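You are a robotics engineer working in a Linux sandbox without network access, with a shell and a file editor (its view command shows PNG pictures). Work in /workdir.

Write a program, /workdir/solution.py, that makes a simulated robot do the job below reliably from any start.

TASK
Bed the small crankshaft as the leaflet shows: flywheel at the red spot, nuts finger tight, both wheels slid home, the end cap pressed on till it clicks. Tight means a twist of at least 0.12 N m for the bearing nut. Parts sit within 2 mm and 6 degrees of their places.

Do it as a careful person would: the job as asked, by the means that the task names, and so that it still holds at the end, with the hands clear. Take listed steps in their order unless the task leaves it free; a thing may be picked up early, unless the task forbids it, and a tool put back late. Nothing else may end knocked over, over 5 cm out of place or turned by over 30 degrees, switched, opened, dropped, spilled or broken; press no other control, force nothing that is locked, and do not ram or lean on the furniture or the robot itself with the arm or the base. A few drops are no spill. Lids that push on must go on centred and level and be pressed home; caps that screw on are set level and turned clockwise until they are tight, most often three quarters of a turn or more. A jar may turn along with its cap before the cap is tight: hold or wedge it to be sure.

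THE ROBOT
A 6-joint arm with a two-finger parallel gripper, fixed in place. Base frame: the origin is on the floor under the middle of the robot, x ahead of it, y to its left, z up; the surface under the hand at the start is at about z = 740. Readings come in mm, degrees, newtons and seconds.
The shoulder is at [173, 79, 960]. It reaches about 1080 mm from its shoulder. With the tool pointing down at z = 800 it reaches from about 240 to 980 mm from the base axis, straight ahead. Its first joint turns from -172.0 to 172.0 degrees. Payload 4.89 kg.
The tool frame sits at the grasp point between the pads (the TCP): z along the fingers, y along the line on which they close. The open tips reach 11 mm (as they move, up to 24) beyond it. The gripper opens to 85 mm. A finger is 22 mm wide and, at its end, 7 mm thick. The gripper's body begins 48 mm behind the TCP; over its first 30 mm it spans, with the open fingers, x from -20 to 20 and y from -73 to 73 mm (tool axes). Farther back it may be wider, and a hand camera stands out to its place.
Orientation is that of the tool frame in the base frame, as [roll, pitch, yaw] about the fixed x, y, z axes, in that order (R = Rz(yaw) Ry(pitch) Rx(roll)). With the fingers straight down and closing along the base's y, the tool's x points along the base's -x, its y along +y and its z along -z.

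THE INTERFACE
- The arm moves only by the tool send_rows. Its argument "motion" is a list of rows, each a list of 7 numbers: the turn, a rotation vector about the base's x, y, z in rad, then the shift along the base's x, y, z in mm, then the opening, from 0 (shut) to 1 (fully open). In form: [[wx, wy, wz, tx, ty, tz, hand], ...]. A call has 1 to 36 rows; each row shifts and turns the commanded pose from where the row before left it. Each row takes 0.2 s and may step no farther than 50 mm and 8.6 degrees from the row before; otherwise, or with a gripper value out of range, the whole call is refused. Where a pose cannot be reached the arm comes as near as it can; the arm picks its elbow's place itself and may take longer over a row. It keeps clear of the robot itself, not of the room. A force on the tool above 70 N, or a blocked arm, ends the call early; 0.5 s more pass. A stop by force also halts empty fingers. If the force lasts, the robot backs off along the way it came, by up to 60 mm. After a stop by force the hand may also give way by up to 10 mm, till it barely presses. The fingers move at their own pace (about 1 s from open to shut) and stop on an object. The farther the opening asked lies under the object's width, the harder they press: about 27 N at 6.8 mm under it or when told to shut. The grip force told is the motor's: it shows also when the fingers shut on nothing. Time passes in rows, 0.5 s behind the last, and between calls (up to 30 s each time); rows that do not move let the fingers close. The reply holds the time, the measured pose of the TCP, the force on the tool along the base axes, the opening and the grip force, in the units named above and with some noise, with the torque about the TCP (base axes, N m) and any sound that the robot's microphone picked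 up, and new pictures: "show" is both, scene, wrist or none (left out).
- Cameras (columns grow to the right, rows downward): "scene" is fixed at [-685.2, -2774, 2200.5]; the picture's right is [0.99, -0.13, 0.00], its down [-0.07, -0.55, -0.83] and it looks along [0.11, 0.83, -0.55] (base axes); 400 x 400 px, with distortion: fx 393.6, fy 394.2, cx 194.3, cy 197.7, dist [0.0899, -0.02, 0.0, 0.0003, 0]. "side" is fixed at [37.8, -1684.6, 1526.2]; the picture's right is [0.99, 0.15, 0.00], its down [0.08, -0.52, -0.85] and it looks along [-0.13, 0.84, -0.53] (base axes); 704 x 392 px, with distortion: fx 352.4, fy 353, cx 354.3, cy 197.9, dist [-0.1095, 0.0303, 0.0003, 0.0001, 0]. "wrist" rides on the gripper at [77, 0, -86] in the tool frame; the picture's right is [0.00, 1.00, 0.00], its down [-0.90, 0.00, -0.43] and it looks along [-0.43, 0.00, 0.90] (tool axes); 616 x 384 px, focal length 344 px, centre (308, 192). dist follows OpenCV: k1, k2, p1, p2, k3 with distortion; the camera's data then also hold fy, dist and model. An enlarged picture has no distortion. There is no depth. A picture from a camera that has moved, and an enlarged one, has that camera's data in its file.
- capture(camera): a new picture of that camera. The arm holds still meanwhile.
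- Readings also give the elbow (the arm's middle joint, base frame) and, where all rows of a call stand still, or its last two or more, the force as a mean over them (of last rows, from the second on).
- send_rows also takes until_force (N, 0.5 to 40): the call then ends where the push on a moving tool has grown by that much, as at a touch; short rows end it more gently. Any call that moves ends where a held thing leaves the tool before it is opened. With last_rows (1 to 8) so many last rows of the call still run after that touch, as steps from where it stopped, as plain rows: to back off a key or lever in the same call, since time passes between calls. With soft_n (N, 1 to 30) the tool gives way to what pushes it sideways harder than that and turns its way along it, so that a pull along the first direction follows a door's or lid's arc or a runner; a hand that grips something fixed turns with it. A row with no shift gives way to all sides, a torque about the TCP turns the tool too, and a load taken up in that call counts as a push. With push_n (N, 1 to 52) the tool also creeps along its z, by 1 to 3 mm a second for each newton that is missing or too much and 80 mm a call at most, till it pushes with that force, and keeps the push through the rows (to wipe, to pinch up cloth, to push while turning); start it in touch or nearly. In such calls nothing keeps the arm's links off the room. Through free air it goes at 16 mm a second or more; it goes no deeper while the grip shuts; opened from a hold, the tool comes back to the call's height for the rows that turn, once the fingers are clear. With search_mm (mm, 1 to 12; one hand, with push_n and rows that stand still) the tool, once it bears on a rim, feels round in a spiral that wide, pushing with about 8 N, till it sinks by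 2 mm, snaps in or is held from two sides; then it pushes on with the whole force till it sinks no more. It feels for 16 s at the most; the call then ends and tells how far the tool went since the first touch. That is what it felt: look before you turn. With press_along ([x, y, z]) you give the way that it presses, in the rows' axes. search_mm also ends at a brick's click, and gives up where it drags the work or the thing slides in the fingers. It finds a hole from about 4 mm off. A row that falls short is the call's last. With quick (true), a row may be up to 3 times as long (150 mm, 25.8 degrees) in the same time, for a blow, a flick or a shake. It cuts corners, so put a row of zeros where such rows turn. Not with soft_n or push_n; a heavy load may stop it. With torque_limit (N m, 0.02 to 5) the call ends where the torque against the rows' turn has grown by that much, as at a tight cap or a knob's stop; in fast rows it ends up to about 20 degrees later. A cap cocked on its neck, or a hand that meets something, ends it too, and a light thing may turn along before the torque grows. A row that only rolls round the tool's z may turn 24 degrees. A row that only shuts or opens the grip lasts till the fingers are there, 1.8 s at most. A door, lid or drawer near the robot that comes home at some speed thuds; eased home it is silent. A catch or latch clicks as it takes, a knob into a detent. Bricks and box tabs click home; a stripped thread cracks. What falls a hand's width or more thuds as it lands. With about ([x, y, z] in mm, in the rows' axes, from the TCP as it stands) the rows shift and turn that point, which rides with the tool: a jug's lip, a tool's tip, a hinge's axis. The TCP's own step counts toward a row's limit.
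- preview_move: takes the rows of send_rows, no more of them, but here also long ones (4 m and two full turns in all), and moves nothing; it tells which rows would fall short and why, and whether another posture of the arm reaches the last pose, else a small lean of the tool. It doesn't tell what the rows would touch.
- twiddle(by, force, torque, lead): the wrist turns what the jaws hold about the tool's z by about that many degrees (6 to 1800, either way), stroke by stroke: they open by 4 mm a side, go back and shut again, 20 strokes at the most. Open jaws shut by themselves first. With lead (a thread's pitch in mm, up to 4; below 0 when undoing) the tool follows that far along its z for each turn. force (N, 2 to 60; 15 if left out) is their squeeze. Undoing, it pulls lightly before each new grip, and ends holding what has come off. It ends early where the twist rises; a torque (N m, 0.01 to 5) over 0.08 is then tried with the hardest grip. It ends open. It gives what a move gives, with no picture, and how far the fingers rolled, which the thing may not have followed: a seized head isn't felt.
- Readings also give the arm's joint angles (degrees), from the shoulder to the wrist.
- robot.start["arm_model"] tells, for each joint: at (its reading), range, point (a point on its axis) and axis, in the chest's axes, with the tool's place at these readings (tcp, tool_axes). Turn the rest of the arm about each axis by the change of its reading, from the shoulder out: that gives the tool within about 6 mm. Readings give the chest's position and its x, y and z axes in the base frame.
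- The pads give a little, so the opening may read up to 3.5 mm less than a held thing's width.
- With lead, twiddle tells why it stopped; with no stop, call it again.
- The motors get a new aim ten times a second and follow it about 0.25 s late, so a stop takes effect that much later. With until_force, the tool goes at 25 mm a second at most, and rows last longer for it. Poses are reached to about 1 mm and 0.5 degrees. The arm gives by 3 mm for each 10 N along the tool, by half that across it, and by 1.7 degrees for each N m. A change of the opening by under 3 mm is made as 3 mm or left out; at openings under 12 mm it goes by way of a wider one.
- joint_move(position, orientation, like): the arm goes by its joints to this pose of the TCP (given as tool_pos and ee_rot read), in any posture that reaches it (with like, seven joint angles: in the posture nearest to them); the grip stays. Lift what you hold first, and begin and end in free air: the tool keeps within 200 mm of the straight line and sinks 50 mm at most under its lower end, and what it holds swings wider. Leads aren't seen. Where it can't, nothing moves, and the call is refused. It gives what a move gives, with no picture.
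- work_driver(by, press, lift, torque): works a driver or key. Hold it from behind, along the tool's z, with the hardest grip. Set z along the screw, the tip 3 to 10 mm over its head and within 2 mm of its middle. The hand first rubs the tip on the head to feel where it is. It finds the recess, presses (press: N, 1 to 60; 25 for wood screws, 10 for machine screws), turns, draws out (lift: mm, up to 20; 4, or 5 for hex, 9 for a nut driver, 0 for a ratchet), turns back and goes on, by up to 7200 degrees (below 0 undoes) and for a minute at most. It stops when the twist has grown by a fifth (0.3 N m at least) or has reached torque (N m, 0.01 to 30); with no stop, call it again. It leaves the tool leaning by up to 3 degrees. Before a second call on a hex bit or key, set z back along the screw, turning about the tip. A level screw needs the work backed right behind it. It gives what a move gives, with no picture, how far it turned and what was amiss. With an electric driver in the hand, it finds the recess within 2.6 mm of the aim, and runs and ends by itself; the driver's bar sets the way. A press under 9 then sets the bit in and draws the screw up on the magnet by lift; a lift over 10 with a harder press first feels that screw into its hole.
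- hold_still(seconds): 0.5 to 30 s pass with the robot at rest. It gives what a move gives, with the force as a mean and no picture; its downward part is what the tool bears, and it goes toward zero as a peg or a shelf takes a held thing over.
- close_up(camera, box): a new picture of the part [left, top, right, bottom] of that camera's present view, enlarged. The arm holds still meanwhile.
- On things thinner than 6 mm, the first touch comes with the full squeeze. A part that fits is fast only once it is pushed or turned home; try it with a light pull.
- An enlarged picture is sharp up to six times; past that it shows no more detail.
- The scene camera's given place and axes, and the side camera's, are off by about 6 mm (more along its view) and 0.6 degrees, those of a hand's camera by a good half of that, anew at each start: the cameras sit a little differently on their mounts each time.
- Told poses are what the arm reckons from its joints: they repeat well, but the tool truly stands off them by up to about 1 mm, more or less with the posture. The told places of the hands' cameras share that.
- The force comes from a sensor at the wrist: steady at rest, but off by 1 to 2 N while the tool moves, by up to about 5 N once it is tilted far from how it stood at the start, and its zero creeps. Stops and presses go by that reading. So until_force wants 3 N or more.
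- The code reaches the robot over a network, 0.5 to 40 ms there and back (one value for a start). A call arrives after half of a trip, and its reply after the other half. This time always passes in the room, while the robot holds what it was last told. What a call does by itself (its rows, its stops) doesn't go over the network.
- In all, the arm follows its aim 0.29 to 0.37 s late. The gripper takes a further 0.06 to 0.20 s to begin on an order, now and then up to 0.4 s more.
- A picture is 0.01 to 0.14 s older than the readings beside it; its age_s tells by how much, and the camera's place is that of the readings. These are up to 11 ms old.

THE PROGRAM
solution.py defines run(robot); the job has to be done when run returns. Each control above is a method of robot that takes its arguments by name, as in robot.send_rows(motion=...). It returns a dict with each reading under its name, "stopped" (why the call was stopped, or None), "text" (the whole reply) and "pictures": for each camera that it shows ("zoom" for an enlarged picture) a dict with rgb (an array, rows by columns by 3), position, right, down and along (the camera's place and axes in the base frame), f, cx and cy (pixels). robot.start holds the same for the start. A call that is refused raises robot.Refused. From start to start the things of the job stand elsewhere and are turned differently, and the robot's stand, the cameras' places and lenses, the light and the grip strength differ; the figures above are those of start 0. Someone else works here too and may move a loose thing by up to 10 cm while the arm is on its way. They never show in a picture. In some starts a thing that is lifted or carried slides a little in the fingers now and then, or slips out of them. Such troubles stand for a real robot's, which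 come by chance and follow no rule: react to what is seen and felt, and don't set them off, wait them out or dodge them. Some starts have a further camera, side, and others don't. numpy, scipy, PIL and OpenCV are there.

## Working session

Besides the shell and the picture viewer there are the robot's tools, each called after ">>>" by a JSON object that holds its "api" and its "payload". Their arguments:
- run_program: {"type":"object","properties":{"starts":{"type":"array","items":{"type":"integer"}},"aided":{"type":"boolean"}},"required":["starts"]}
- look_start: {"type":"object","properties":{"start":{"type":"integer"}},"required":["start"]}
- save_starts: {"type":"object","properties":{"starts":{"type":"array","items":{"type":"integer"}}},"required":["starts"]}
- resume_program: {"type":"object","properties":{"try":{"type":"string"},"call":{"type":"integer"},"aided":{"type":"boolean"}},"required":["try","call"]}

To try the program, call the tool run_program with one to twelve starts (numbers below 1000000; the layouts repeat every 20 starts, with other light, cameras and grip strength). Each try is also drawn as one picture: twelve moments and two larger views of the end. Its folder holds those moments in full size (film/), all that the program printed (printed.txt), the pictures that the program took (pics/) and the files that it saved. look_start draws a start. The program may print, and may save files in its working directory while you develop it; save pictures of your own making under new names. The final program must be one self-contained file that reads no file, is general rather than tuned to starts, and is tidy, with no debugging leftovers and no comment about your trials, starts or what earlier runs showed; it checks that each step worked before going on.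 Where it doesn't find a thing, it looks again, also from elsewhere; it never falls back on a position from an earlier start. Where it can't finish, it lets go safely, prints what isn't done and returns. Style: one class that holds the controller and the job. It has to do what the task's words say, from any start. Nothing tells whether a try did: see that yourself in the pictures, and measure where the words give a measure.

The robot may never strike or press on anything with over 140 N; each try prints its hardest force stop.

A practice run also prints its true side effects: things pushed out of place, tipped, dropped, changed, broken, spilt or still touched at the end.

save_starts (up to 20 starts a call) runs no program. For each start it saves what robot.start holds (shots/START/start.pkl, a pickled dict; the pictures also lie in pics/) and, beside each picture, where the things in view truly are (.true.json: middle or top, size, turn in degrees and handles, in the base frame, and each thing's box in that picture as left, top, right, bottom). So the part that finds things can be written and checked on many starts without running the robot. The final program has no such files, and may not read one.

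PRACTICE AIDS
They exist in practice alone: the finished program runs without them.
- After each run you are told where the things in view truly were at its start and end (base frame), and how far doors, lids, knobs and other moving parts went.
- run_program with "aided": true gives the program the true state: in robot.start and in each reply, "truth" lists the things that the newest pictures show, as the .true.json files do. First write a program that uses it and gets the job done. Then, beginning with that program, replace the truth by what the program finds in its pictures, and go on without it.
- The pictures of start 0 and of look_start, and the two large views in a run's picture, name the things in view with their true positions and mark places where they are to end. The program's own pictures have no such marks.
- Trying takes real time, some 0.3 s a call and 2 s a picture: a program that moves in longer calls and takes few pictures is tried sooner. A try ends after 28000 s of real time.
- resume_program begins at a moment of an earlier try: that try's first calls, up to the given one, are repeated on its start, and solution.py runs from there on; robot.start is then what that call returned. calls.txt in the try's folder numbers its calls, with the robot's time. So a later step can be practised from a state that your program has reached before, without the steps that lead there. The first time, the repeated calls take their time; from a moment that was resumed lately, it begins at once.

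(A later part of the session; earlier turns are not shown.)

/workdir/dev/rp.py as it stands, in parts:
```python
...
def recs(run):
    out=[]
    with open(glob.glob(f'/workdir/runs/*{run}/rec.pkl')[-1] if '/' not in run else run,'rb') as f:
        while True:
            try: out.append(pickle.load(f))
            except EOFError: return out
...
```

>>> {"api": "run_program", "payload": {"starts": [80,81,82,84,87,88,89,91,93,96,97,99], "aided": true}}

```text
start 80: the program ran to its end; ended at 1269 s after 442 calls; force stops 0; side effects: none; picture: runs/023_start80/film.png
truly, at the start (base frame, mm): small crankshaft middle [680.0, -143.0, 774.0], turned 180.0 degrees; half bearing middle [684.0, 274.0, 749.0], turned -148.0 degrees; half bearing middle [585.0, 41.0, 749.0], turned -106.0 degrees; bearing keep middle [732.0, -7.0, 745.0], turned -84.0 degrees; wick oiler middle [539.0, 68.0, 754.0], turned 166.0 degrees; half bearing middle [449.0, -40.0, 749.0], turned 35.0 degrees; half bearing middle [471.0, 157.0, 749.0], turned -65.0 degrees; bearing keep middle [321.0, 37.0, 745.0], turned 30.0 degrees; wick oiler middle [745.0, 154.0, 754.0], turned -22.0 degrees; flywheel middle [565.0, -364.0, 801.0], turned 90.0 degrees; road pinion middle [690.0, 185.0, 784.0], turned -90.0 degrees; bearing nut middle [767.0, -126.0, 745.0], turned -13.0 degrees; bearing nut middle [758.0, -205.0, 745.0], turned -59.0 degrees; end cap middle [695.0, -352.0, 784.0], turned 90.0 degrees
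truly, at the end (base frame, mm): small crankshaft middle [558.0, -144.0, 805.0], turned 180.0 degrees; half bearing middle [560.0, -90.0, 806.0], turned -90.0 degrees; half bearing middle [560.0, -190.0, 824.0], turned -90.0 degrees; bearing keep middle [560.0, -190.0, 838.0], turned 0.0 degrees; wick oiler middle [560.0, -190.0, 848.0], turned 152.0 degrees; half bearing middle [560.0, -190.0, 806.0], turned 90.0 degrees; half bearing middle [560.0, -90.0, 824.0], turned -90.0 degrees; bearing keep middle [560.0, -90.0, 838.0], turned 0.0 degrees; wick oiler middle [560.0, -90.0, 848.0], turned -56.0 degrees; flywheel middle [560.0, -220.0, 814.0], turned 69.0 degrees; road pinion middle [560.0, -61.0, 814.0], turned -172.0 degrees; bearing nut middle [587.0, -190.0, 848.0], turned -16.0 degrees; bearing nut middle [587.0, -90.0, 848.0], turned 113.0 degrees; bearing nut middle [533.0, -190.0, 848.0], turned -67.0 degrees; bearing nut middle [533.0, -90.0, 848.0], turned 164.0 degrees; end cap middle [560.0, -244.0, 814.0], turned 15.0 degrees
done
drops 0 moved 0 plans 20 offerF 0 slideF 0

start 81: the program ran to its end; ended at 2352 s after 700 calls; force stops 1, the hardest at 77 N; side effects: none; picture: runs/023_start81/film.png
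truly, at the start (base frame, mm): small crankshaft middle [780.0, -143.0, 774.0], turned -180.0 degrees; half bearing middle [850.0, 232.0, 749.0], turned -126.0 degrees; half bearing middle [698.0, 44.0, 749.0], turned -99.0 degrees; bearing keep middle [844.0, 27.0, 745.0], turned 65.0 degrees; wick oiler middle [726.0, -90.0, 754.0], turned -21.0 degrees; half bearing middle [791.0, 252.0, 749.0], turned -85.0 degrees; half bearing middle [559.0, 148.0, 749.0], turned -72.0 degrees; bearing keep middle [873.0, 129.0, 745.0], turned -27.0 degrees; wick oiler middle [552.0, 23.0, 754.0], turned 114.0 degrees; flywheel middle [665.0, -364.0, 801.0], turned 90.0 degrees; road pinion middle [790.0, 185.0, 784.0], turned -90.0 degrees; bearing nut middle [752.0, 71.0, 745.0], turned 150.0 degrees; bearing nut middle [830.0, -87.0, 745.0], turned 87.0 degrees; bearing nut middle [853.0, -151.0, 745.0], turned 52.0 degrees; end cap middle [795.0, -352.0, 784.0], turned 90.0 degrees
truly, at the end (base frame, mm): small crankshaft middle [659.0, -143.0, 805.0], turned -180.0 degrees; half bearing middle [660.0, -190.0, 806.0], turned -90.0 degrees; half bearing middle [660.0, -190.0, 824.0], turned -90.0 degrees; bearing keep middle [660.0, -90.0, 838.0], turned 0.0 degrees; wick oiler middle [726.0, -90.0, 754.0], turned -21.0 degrees; half bearing middle [660.0, -90.0, 806.0], turned -90.0 degrees; half bearing middle [660.0, -90.0, 824.0], turned -90.0 degrees; bearing keep middle [660.0, -190.0, 838.0], turned 0.0 degrees; flywheel middle [665.0, -364.0, 801.0], turned 90.0 degrees; road pinion middle [790.0, 185.0, 784.0], turned -90.0 degrees; bearing nut middle [819.0, 10.0, 745.0], turned 149.0 degrees; bearing nut middle [560.0, -223.0, 749.0], turned -110.0 degrees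; bearing nut middle [633.0, -190.0, 848.0], turned 56.0 degrees; end cap middle [795.0, -352.0, 784.0], turned 90.0 degrees
NOT DONE: a nut would not run down tight
drops 0 moved 9 plans 31 offerF 1 slideF 2

start 82: the program ran to its end; ended at 910 s after 289 calls; force stops 0; side effects: none; picture: runs/023_start82/film.png
truly, at the start (base frame, mm): 
truly, at the end (base frame, mm): small crankshaft middle [567.0, 294.0, 805.0], turned -135.0 degrees; half bearing middle [531.0, 332.0, 806.0], turned -45.0 degrees; half bearing middle [601.0, 261.0, 824.0], turned -45.0 degrees; bearing keep middle [530.0, 333.0, 838.0], turned -135.0 degrees; wick oiler middle [469.0, 209.0, 754.0], turned -18.0 degrees; half bearing middle [601.0, 262.0, 806.0], turned -45.0 degrees; half bearing middle [530.0, 333.0, 824.0], turned -45.0 degrees; bearing keep middle [601.0, 262.0, 838.0], turned -135.0 degrees; wick oiler middle [570.0, 639.0, 754.0], turned -151.0 degrees; flywheel middle [728.0, 142.0, 801.0], turned 135.0 degrees; road pinion middle [428.0, 618.0, 784.0], turned -45.0 degrees; bearing nut middle [643.0, 488.0, 745.0], turned 112.0 degrees; bearing nut middle [549.0, 351.0, 848.0], turned 157.0 degrees; bearing nut middle [582.0, 243.0, 848.0], turned 36.0 degrees; bearing nut middle [620.0, 281.0, 848.0], turned 91.0 degrees; end cap middle [811.0, 242.0, 784.0], turned 135.0 degrees
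NOT DONE: a nut would not run down tight
drops 0 moved 0 plans 10 offerF 0 slideF 0

start 84: the program ran to its end; ended at 607 s after 284 calls; force stops 0; side effects: none; picture: runs/023_start84/film.png
truly, at the start (base frame, mm): 
truly, at the end (base frame, mm): small crankshaft middle [609.0, -92.0, 805.0], turned -180.0 degrees; half bearing middle [610.0, -140.0, 806.0], turned -90.0 degrees; half bearing middle [610.0, -140.0, 824.0], turned -90.0 degrees; bearing keep middle [610.0, -140.0, 838.0], turned -180.0 degrees; wick oiler middle [569.0, 82.0, 754.0], turned 171.0 degrees; half bearing middle [610.0, -40.0, 806.0], turned -90.0 degrees; half bearing middle [610.0, -40.0, 824.0], turned -90.0 degrees; bearing keep middle [610.0, -40.0, 838.0], turned 0.0 degrees; wick oiler middle [497.0, -32.0, 754.0], turned 112.0 degrees; flywheel middle [615.0, -314.0, 801.0], turned 90.0 degrees; road pinion middle [740.0, 235.0, 784.0], turned -90.0 degrees; bearing nut middle [745.0, 111.0, 745.0], turned 104.0 degrees; bearing nut middle [583.0, -140.0, 848.0], turned 155.0 degrees; bearing nut middle [710.0, -275.0, 745.0], turned 168.0 degrees; bearing nut middle [786.0, -230.0, 745.0], turned 107.0 degrees; end cap middle [745.0, -302.0, 784.0], turned 90.0 degrees
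NOT DONE: a nut would not run down tight
drops 0 moved 1 plans 10 offerF 0 slideF 0

start 87: the program ran to its end; ended at 1319 s after 455 calls; force stops 0; side effects: none; picture: runs/023_start87/film.png
truly, at the start (base frame, mm): small crankshaft middle [780.0, -193.0, 774.0], turned -180.0 degrees; half bearing middle [967.0, 104.0, 749.0], turned -147.0 degrees; half bearing middle [619.0, -25.0, 749.0], turned -60.0 degrees; bearing keep middle [778.0, 62.0, 745.0], turned 46.0 degrees; half bearing middle [400.0, 30.0, 749.0], turned 122.0 degrees; half bearing middle [635.0, 73.0, 749.0], turned -123.0 degrees; bearing keep middle [713.0, 213.0, 745.0], turned -87.0 degrees; flywheel middle [665.0, -414.0, 801.0], turned 90.0 degrees; road pinion middle [790.0, 135.0, 784.0], turned -90.0 degrees; bearing nut middle [815.0, -8.0, 745.0], turned 140.0 degrees; end cap middle [795.0, -402.0, 784.0], turned 90.0 degrees
truly, at the end (base frame, mm): small crankshaft middle [658.0, -194.0, 805.0], turned -180.0 degrees; half bearing middle [660.0, -139.0, 806.0], turned -90.0 degrees; half bearing middle [660.0, -139.0, 824.0], turned -90.0 degrees; bearing keep middle [660.0, -139.0, 838.0], turned 0.0 degrees; wick oiler middle [659.0, -139.0, 848.0], turned -63.0 degrees; half bearing middle [660.0, -240.0, 806.0], turned 90.0 degrees; half bearing middle [660.0, -240.0, 824.0], turned -90.0 degrees; bearing keep middle [660.0, -240.0, 838.0], turned -180.0 degrees; wick oiler middle [660.0, -240.0, 848.0], turned 59.0 degrees; flywheel middle [660.0, -270.0, 814.0], turned 160.0 degrees; road pinion middle [660.0, -111.0, 814.0], turned -179.0 degrees; bearing nut middle [687.0, -140.0, 848.0], turned 112.0 degrees; bearing nut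 middle [633.0, -240.0, 848.0], turned -67.0 degrees; bearing nut middle [687.0, -240.0, 848.0], turned -137.0 degrees; bearing nut middle [633.0, -140.0, 848.0], turned -16.0 degrees; end cap middle [660.0, -293.0, 814.0], turned 179.0 degrees
done
drops 0 moved 0 plans 25 offerF 0 slideF 0

start 88: the program ran to its end; ended at 2426 s after 722 calls; force stops 0; side effects: none; picture: runs/023_start88/film.png
truly, at the start (base frame, mm): 
truly, at the end (base frame, mm): small crankshaft middle [609.0, -143.0, 805.0], turned -180.0 degrees; half bearing middle [610.0, -190.0, 806.0], turned 90.0 degrees; half bearing middle [610.0, -190.0, 824.0], turned -90.0 degrees; bearing keep middle [610.0, -190.0, 838.0], turned 0.0 degrees; wick oiler middle [694.0, -44.0, 747.0], turned -92.0 degrees; half bearing middle [610.0, -90.0, 806.0], turned -90.0 degrees; half bearing middle [610.0, -90.0, 824.0], turned -90.0 degrees; bearing keep middle [610.0, -89.0, 838.0], turned 0.0 degrees; wick oiler middle [775.0, 19.0, 754.0], turned 169.0 degrees; flywheel middle [615.0, -364.0, 801.0], turned 90.0 degrees; road pinion middle [740.0, 185.0, 784.0], turned -90.0 degrees; bearing nut middle [642.0, -89.0, 859.0], turned -142.0 degrees; bearing nut middle [632.0, -131.0, 769.0], turned -44.0 degrees; bearing nut middle [637.0, -90.0, 848.0], turned -65.0 degrees; bearing nut middle [583.0, -190.0, 849.0], turned 116.0 degrees; end cap middle [745.0, -352.0, 784.0], turned 90.0 degrees
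NOT DONE: no nut could be picked up
drops 0 moved 10 plans 40 offerF 0 slideF 0

start 89: the program ran to its end; ended at 249 s after 160 calls; force stops 0; side effects: none; picture: runs/023_start89/film.png
truly, at the start (base frame, mm): small crankshaft middle [591.0, -511.0, 774.0], turned 135.0 degrees; half bearing middle [888.0, -318.0, 749.0], turned 86.0 degrees; half bearing middle [734.0, -367.0, 749.0], turned -119.0 degrees; bearing keep middle [833.0, -81.0, 745.0], turned -129.0 degrees; wick oiler middle [496.0, -242.0, 754.0], turned -169.0 degrees; half bearing middle [801.0, -228.0, 749.0], turned 179.0 degrees; half bearing middle [563.0, -255.0, 749.0], turned -135.0 degrees; bearing keep middle [857.0, -150.0, 745.0], turned 62.0 degrees; wick oiler middle [501.0, -337.0, 754.0], turned -18.0 degrees; flywheel middle [354.0, -587.0, 801.0], turned 45.0 degrees; road pinion middle [830.0, -287.0, 784.0], turned -135.0 degrees; bearing nut middle [710.0, -482.0, 745.0], turned 39.0 degrees; bearing nut middle [664.0, -387.0, 745.0], turned 26.0 degrees; bearing nut middle [606.0, -579.0, 745.0], turned -46.0 degrees; bearing nut middle [433.0, -653.0, 745.0], turned 8.0 degrees; end cap middle [454.0, -670.0, 784.0], turned 45.0 degrees
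truly, at the end (base frame, mm): small crankshaft middle [592.0, -511.0, 774.0], turned 135.0 degrees; half bearing middle [473.0, -460.0, 806.0], turned 45.0 degrees; half bearing middle [734.0, -367.0, 749.0], turned -119.0 degrees; bearing keep middle [833.0, -81.0, 745.0], turned -129.0 degrees; wick oiler middle [496.0, -242.0, 754.0], turned -169.0 degrees; half bearing middle [545.0, -389.0, 806.0], turned -135.0 degrees; half bearing middle [563.0, -255.0, 749.0], turned -135.0 degrees; bearing keep middle [857.0, -150.0, 745.0], turned 62.0 degrees; wick oiler middle [501.0, -337.0, 754.0], turned -18.0 degrees; flywheel middle [354.0, -587.0, 801.0], turned 45.0 degrees; road pinion middle [830.0, -287.0, 784.0], turned -135.0 degrees; bearing nut middle [710.0, -482.0, 745.0], turned 39.0 degrees; bearing nut middle [664.0, -387.0, 745.0], turned 26.0 degrees; bearing nut middle [606.0, -579.0, 745.0], turned -46.0 degrees; bearing nut middle [433.0, -653.0, 745.0], turned 8.0 degrees; end cap middle [454.0, -670.0, 784.0], turned 45.0 degrees
NOT DONE: no crankshaft could be picked up
drops 1 moved 0 plans 4 offerF 0 slideF 0

start 91: the program ran to its end; ended at 1665 s after 568 calls; force stops 0; side effects: none; picture: runs/023_start91/film.png
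truly, at the start (base frame, mm): small crankshaft middle [730.0, 7.0, 774.0], turned 180.0 degrees; half bearing middle [800.0, 234.0, 749.0], turned -171.0 degrees; half bearing middle [637.0, 171.0, 749.0], turned -65.0 degrees; bearing keep middle [703.0, 357.0, 745.0], turned 177.0 degrees; wick oiler middle [696.0, 249.0, 754.0], turned -87.0 degrees; half bearing middle [581.0, 263.0, 749.0], turned 127.0 degrees; half bearing middle [522.0, 209.0, 749.0], turned -90.0 degrees; bearing keep middle [458.0, 385.0, 745.0], turned -174.0 degrees; wick oiler middle [676.0, 216.0, 754.0], turned -8.0 degrees; flywheel middle [615.0, -214.0, 801.0], turned 90.0 degrees; road pinion middle [740.0, 335.0, 784.0], turned -90.0 degrees; bearing nut middle [714.0, 186.0, 745.0], turned -45.0 degrees; bearing nut middle [815.0, 139.0, 745.0], turned -112.0 degrees; bearing nut middle [736.0, -154.0, 745.0], turned -137.0 degrees; bearing nut middle [721.0, -220.0, 745.0], turned 85.0 degrees; end cap middle [745.0, -202.0, 784.0], turned 90.0 degrees
truly, at the end (base frame, mm): small crankshaft middle [608.0, 6.0, 805.0], turned -180.0 degrees; half bearing middle [610.0, 60.0, 806.0], turned 90.0 degrees; half bearing middle [610.0, 60.0, 824.0], turned -90.0 degrees; bearing keep middle [610.0, 60.0, 838.0], turned 180.0 degrees; wick oiler middle [610.0, 60.0, 848.0], turned -117.0 degrees; half bearing middle [610.0, -40.0, 806.0], turned 90.0 degrees; half bearing middle [610.0, -40.0, 824.0], turned -90.0 degrees; bearing keep middle [610.0, -40.0, 838.0], turned 180.0 degrees; wick oiler middle [609.0, -40.0, 848.0], turned -31.0 degrees; flywheel middle [610.0, -70.0, 814.0], turned 67.0 degrees; road pinion middle [610.0, 89.0, 814.0], turned -179.0 degrees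; bearing nut middle [637.0, -40.0, 848.0], turned -74.0 degrees; bearing nut middle [583.0, 60.0, 848.0], turned -133.0 degrees; bearing nut middle [637.0, 60.0, 848.0], turned -64.0 degrees; bearing nut middle [583.0, -40.0, 848.0], turned -4.0 degrees; end cap middle [610.0, -94.0, 814.0], turned 180.0 degrees
done
drops 0 moved 4 plans 35 offerF 0 slideF 0

start 93: the program ran to its end; ended at 1553 s after 567 calls; force stops 0; side effects: none; picture: runs/023_start93/film.png
truly, at the start (base frame, mm): small crankshaft middle [730.0, -293.0, 774.0], turned 180.0 degrees; half bearing middle [495.0, -370.0, 749.0], turned -89.0 degrees; half bearing middle [575.0, -79.0, 749.0], turned -123.0 degrees; bearing keep middle [430.0, -274.0, 745.0], turned 152.0 degrees; half bearing middle [670.0, -107.0, 749.0], turned 109.0 degrees; half bearing middle [734.0, -48.0, 749.0], turned -61.0 degrees; bearing keep middle [756.0, 104.0, 745.0], turned 0.0 degrees; flywheel middle [615.0, -514.0, 801.0], turned 90.0 degrees; road pinion middle [740.0, 35.0, 784.0], turned -90.0 degrees; end cap middle [745.0, -502.0, 784.0], turned 90.0 degrees
truly, at the end (base frame, mm): small crankshaft middle [608.0, -294.0, 805.0], turned 180.0 degrees; half bearing middle [610.0, -240.0, 806.0], turned -90.0 degrees; half bearing middle [610.0, -340.0, 824.0], turned -90.0 degrees; bearing keep middle [610.0, -340.0, 838.0], turned -180.0 degrees; wick oiler middle [610.0, -340.0, 848.0], turned 165.0 degrees; half bearing middle [610.0, -340.0, 806.0], turned 90.0 degrees; half bearing middle [610.0, -240.0, 824.0], turned -90.0 degrees; bearing keep middle [610.0, -240.0, 838.0], turned 0.0 degrees; wick oiler middle [610.0, -240.0, 848.0], turned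 -157.0 degrees; flywheel middle [610.0, -370.0, 814.0], turned 63.0 degrees; road pinion middle [610.0, -211.0, 814.0], turned -178.0 degrees; bearing nut middle [583.0, -240.0, 848.0], turned -136.0 degrees; bearing nut middle [583.0, -340.0, 848.0], turned -128.0 degrees; bearing nut middle [637.0, -240.0, 848.0], turned -69.0 degrees; bearing nut middle [637.0, -340.0, 848.0], turned -16.0 degrees; end cap middle [610.0, -394.0, 814.0], turned 4.0 degrees
done
drops 1 moved 2 plans 32 offerF 0 slideF 0

start 96: the program ran to its end; ended at 1445 s after 518 calls; force stops 0; side effects: none; picture: runs/023_start96/film.png
truly, at the start (base frame, mm): small crankshaft middle [730.0, 7.0, 774.0], turned -180.0 degrees; half bearing middle [684.0, -43.0, 749.0], turned 177.0 degrees; half bearing middle [655.0, 182.0, 749.0], turned -115.0 degrees; bearing keep middle [804.0, 364.0, 745.0], turned 79.0 degrees; wick oiler middle [752.0, 279.0, 754.0], turned 125.0 degrees; half bearing middle [612.0, 416.0, 749.0], turned 65.0 degrees; half bearing middle [714.0, 229.0, 749.0], turned -113.0 degrees; bearing keep middle [705.0, 358.0, 745.0], turned 84.0 degrees; flywheel middle [615.0, -214.0, 801.0], turned 90.0 degrees; road pinion middle [740.0, 335.0, 784.0], turned -90.0 degrees; bearing nut middle [793.0, 16.0, 745.0], turned -99.0 degrees; bearing nut middle [796.0, -46.0, 745.0], turned -87.0 degrees; bearing nut middle [815.0, -198.0, 745.0], turned 74.0 degrees; end cap middle [745.0, -202.0, 784.0], turned 90.0 degrees
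truly, at the end (base frame, mm): small crankshaft middle [608.0, 6.0, 805.0], turned -180.0 degrees; half bearing middle [610.0, 61.0, 824.0], turned -90.0 degrees; half bearing middle [610.0, 61.0, 806.0], turned -90.0 degrees; bearing keep middle [610.0, -40.0, 838.0], turned 0.0 degrees; wick oiler middle [610.0, 60.0, 848.0], turned 17.0 degrees; half bearing middle [610.0, -40.0, 806.0], turned 90.0 degrees; half bearing middle [610.0, -40.0, 824.0], turned -90.0 degrees; bearing keep middle [610.0, 60.0, 838.0], turned 0.0 degrees; wick oiler middle [610.0, -40.0, 848.0], turned -139.0 degrees; flywheel middle [611.0, -70.0, 814.0], turned 79.0 degrees; road pinion middle [610.0, 89.0, 814.0], turned -180.0 degrees; bearing nut middle [637.0, 60.0, 848.0], turned -15.0 degrees; bearing nut middle [583.0, -40.0, 848.0], turned -128.0 degrees; bearing nut middle [583.0, 60.0, 848.0], turned -75.0 degrees; bearing nut middle [637.0, -40.0, 848.0], turned 44.0 degrees; end cap middle [611.0, -93.0, 814.0], turned 2.0 degrees
done
drops 3 moved 2 plans 22 offerF 1 slideF 0

start 97: the program ran to its end; ended at 1239 s after 361 calls; force stops 0; side effects: none; picture: runs/023_start97/film.png
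truly, at the start (base frame, mm): small crankshaft middle [680.0, -93.0, 774.0], turned 180.0 degrees; half bearing middle [424.0, -119.0, 749.0], turned 13.0 degrees; half bearing middle [484.0, 111.0, 749.0], turned -96.0 degrees; bearing keep middle [587.0, 313.0, 745.0], turned 5.0 degrees; half bearing middle [796.0, 200.0, 749.0], turned -98.0 degrees; half bearing middle [503.0, 164.0, 749.0], turned -86.0 degrees; bearing keep middle [736.0, 103.0, 745.0], turned -68.0 degrees; wick oiler middle [746.0, 177.0, 754.0], turned -52.0 degrees; flywheel middle [565.0, -314.0, 801.0], turned 90.0 degrees; road pinion middle [690.0, 235.0, 784.0], turned -90.0 degrees; bearing nut middle [737.0, 25.0, 745.0], turned -122.0 degrees; bearing nut middle [741.0, -79.0, 745.0], turned -39.0 degrees; bearing nut middle [662.0, -218.0, 745.0], turned -176.0 degrees; end cap middle [695.0, -302.0, 784.0], turned 90.0 degrees; leaflet middle [891.0, -93.0, 873.0], turned -90.0 degrees
truly, at the end (base frame, mm): small crankshaft middle [559.0, -93.0, 805.0], turned -180.0 degrees; half bearing middle [560.0, -140.0, 806.0], turned 90.0 degrees; half bearing middle [560.0, -140.0, 824.0], turned -90.0 degrees; bearing keep middle [560.0, -140.0, 838.0], turned 0.0 degrees; half bearing middle [560.0, -40.0, 806.0], turned -90.0 degrees; half bearing middle [560.0, -40.0, 824.0], turned -90.0 degrees; bearing keep middle [560.0, -40.0, 838.0], turned 0.0 degrees; wick oiler middle [746.0, 177.0, 754.0], turned -52.0 degrees; flywheel middle [565.0, -314.0, 801.0], turned 90.0 degrees; road pinion middle [690.0, 235.0, 784.0], turned -90.0 degrees; bearing nut middle [587.0, -40.0, 848.0], turned -129.0 degrees; bearing nut middle [587.0, -140.0, 848.0], turned -16.0 degrees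; bearing nut middle [533.0, -140.0, 848.0], turned 170.0 degrees; bearing nut middle [533.0, -40.0, 848.0], turned 104.0 degrees; end cap middle [695.0, -302.0, 784.0], turned 90.0 degrees; leaflet middle [891.0, -93.0, 873.0], turned -90.0 degrees
NOT DONE: a nut would not run down tight
drops 1 moved 1 plans 15 offerF 1 slideF 0

start 99: the program ran to its end; ended at 564 s after 277 calls; force stops 0; side effects: none; picture: runs/023_start99/film.png
truly, at the start (base frame, mm): 
truly, at the end (base frame, mm): small crankshaft middle [658.0, -93.0, 805.0], turned 180.0 degrees; half bearing middle [660.0, -140.0, 806.0], turned -90.0 degrees; half bearing middle [660.0, -40.0, 824.0], turned -90.0 degrees; bearing keep middle [660.0, -139.0, 838.0], turned 180.0 degrees; wick oiler middle [735.0, 40.0, 754.0], turned 11.0 degrees; half bearing middle [660.0, -40.0, 806.0], turned -90.0 degrees; half bearing middle [660.0, -140.0, 824.0], turned -90.0 degrees; bearing keep middle [660.0, -39.0, 838.0], turned -180.0 degrees; wick oiler middle [856.0, 88.0, 754.0], turned -129.0 degrees; flywheel middle [665.0, -314.0, 801.0], turned 90.0 degrees; road pinion middle [790.0, 235.0, 784.0], turned -90.0 degrees; bearing nut middle [836.0, 51.0, 745.0], turned 78.0 degrees; bearing nut middle [861.0, -8.0, 745.0], turned -78.0 degrees; bearing nut middle [853.0, -72.0, 745.0], turned -1.0 degrees; bearing nut middle [633.0, -140.0, 848.0], turned -128.0 degrees; end cap middle [795.0, -302.0, 784.0], turned 90.0 degrees
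NOT DONE: a nut would not run down tight
drops 0 moved 1 plans 9 offerF 0 slideF 0
```

```bash
cd /workdir; for n in 82 84 99 97; do echo "== $n"; tail -9 runs/023_start$n/log.txt | cut -c1-190; done; cd dev; python - <<'E'
from rp import *
for n in (82,84,99,97,81):
    R=recs(f'023_start{n}')
    tw=[(i,r['tool_pos'][2],r.get('fingers rolled'),r.get('strokes'),r['stopped']) for i,(m,kw,r) in enumerate(R) if m=='twiddle']
    print(n,tw[-4:])
E
```

```text
== 82
[270] take None   [70.9, -176.0, 81.2]
[274] see_held [0.  0.1 0.3] [ 0. -0. -0.] w 19.6
[275] base_in_view [-0.3, -0.2, -0.1, -0.0]
[275] offer [26.6, -50.5, 136.1, 120.0, -0.0, 180.0]
[279] slide_on True off [ 0.1 -0.1  0.9] F [0. 2. 6.] calls 4 None
[283] tighten True   [26.5, -50.1, 174.9]
[285] base_in_view [-0.4, -0.2, -0.1, -0.1]
[287] base_in_view [-0.3, 0.2, 0.4, 0.0]
[287] inspect short 2.7 [27.0, -50.0, 111.2, 44.2, 0.1, -0.3]
== 84
[264] take None   [176.1, 62.9, 81.0]
[268] see_held [-0.1  0.1 -1.1] [-0.   0.1  0. ] w 16.8
[269] base_in_view [-0.1, 0.1, 0.3, 0.0]
[269] offer [-27.4, -49.9, 135.5, 150.0, 0.1, -180.0]
[274] slide_on True off [-0.7 -0.8  2. ] F [0. 1. 1.] calls 5 stopped in row 5: it sank and bears again, or is h
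[278] tighten True   [-27.5, -50.0, 175.7]
[280] base_in_view [-0.6, -0.3, 0.6, 0.0]
[282] base_in_view [-0.3, -0.1, 0.6, 0.1]
[282] inspect short 2.5 [-27.0, -50.0, 111.0, 34.6, -0.0, 0.0]
== 99
[258] take None   [169.9, -116.4, 81.0]
[262] see_held [ 0.   0.  -0.4] [-0.  -0.1 -0. ] w 16.7
[263] base_in_view [-0.1, 0.2, -0.2, 0.1]
[263] offer [-26.5, -50.2, 135.4, 150.1, -0.1, -180.0]
[267] slide_on True off [-0.1 -0.   1.2] F [-2.  0.  6.] calls 4 None
[271] tighten True   [-26.7, -49.9, 175.5]
[273] base_in_view [-0.2, -0.1, -0.1, 0.0]
[275] base_in_view [0.3, 0.1, -0.0, 0.1]
[275] inspect short 2.4 [-27.0, -50.0, 110.9, 51.7, -0.0, -0.4]
== 97
[342] take None   [-164.6, -247.7, 81.7]
[346] see_held [0.1 0.  0.2] [ 0.  -0.1 -0. ] w 16.6
[347] base_in_view [0.0, 0.2, 0.4, 0.0]
[347] offer [-27.3, 50.4, 137.1, 150.0, -0.1, 180.0]
[351] slide_on True off [-0.1 -0.   0.7] F [0. 0. 1.] calls 4 stopped in row 4: the force on the tool changed by
[355] tighten True   [-26.9, 50.2, 175.2]
[357] base_in_view [0.3, -0.0, -0.6, -0.1]
[359] base_in_view [0.0, 0.2, -0.3, -0.1]
[359] inspect short 2.2 [-27.0, 50.0, 110.7, 42.7, -0.3, -0.1]
82 [(258, 871.9, 203.0, 4, 'the twist at the wrist rose to the torque asked for'), (280, 874.0, 1020.0, 7, None), (281, 870.4, 900.0, 6, None), (282, 869.7, 254.0, 4, 'the twist at the wrist rose to the torque asked for')]
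84 [(275, 873.7, 1050.0, 7, None), (276, 871.3, 900.0, 6, None), (277, 871.0, 229.0, 4, 'the twist at the wrist rose to the torque asked for')]
99 [(268, 874.2, 1050.0, 7, None), (269, 871.2, 900.0, 6, None), (270, 870.2, 205.0, 4, 'the twist at the wrist rose to the torque asked for')]
97 [(300, 870.6, 201.0, 4, 'the twist at the wrist rose to the torque asked for'), (352, 874.7, 1040.0, 7, None), (353, 871.6, 900.0, 6, None), (354, 870.9, 226.0, 4, 'the twist at the wrist rose to the torque asked for')]
81 [(692, 878.3, 1050.0, 7, None), (693, 879.0, 900.0, 6, None), (694, 879.8, 900.0, 6, None), (695, 878.1, 360.0, 3, 'the grip shut on nothing')]
```

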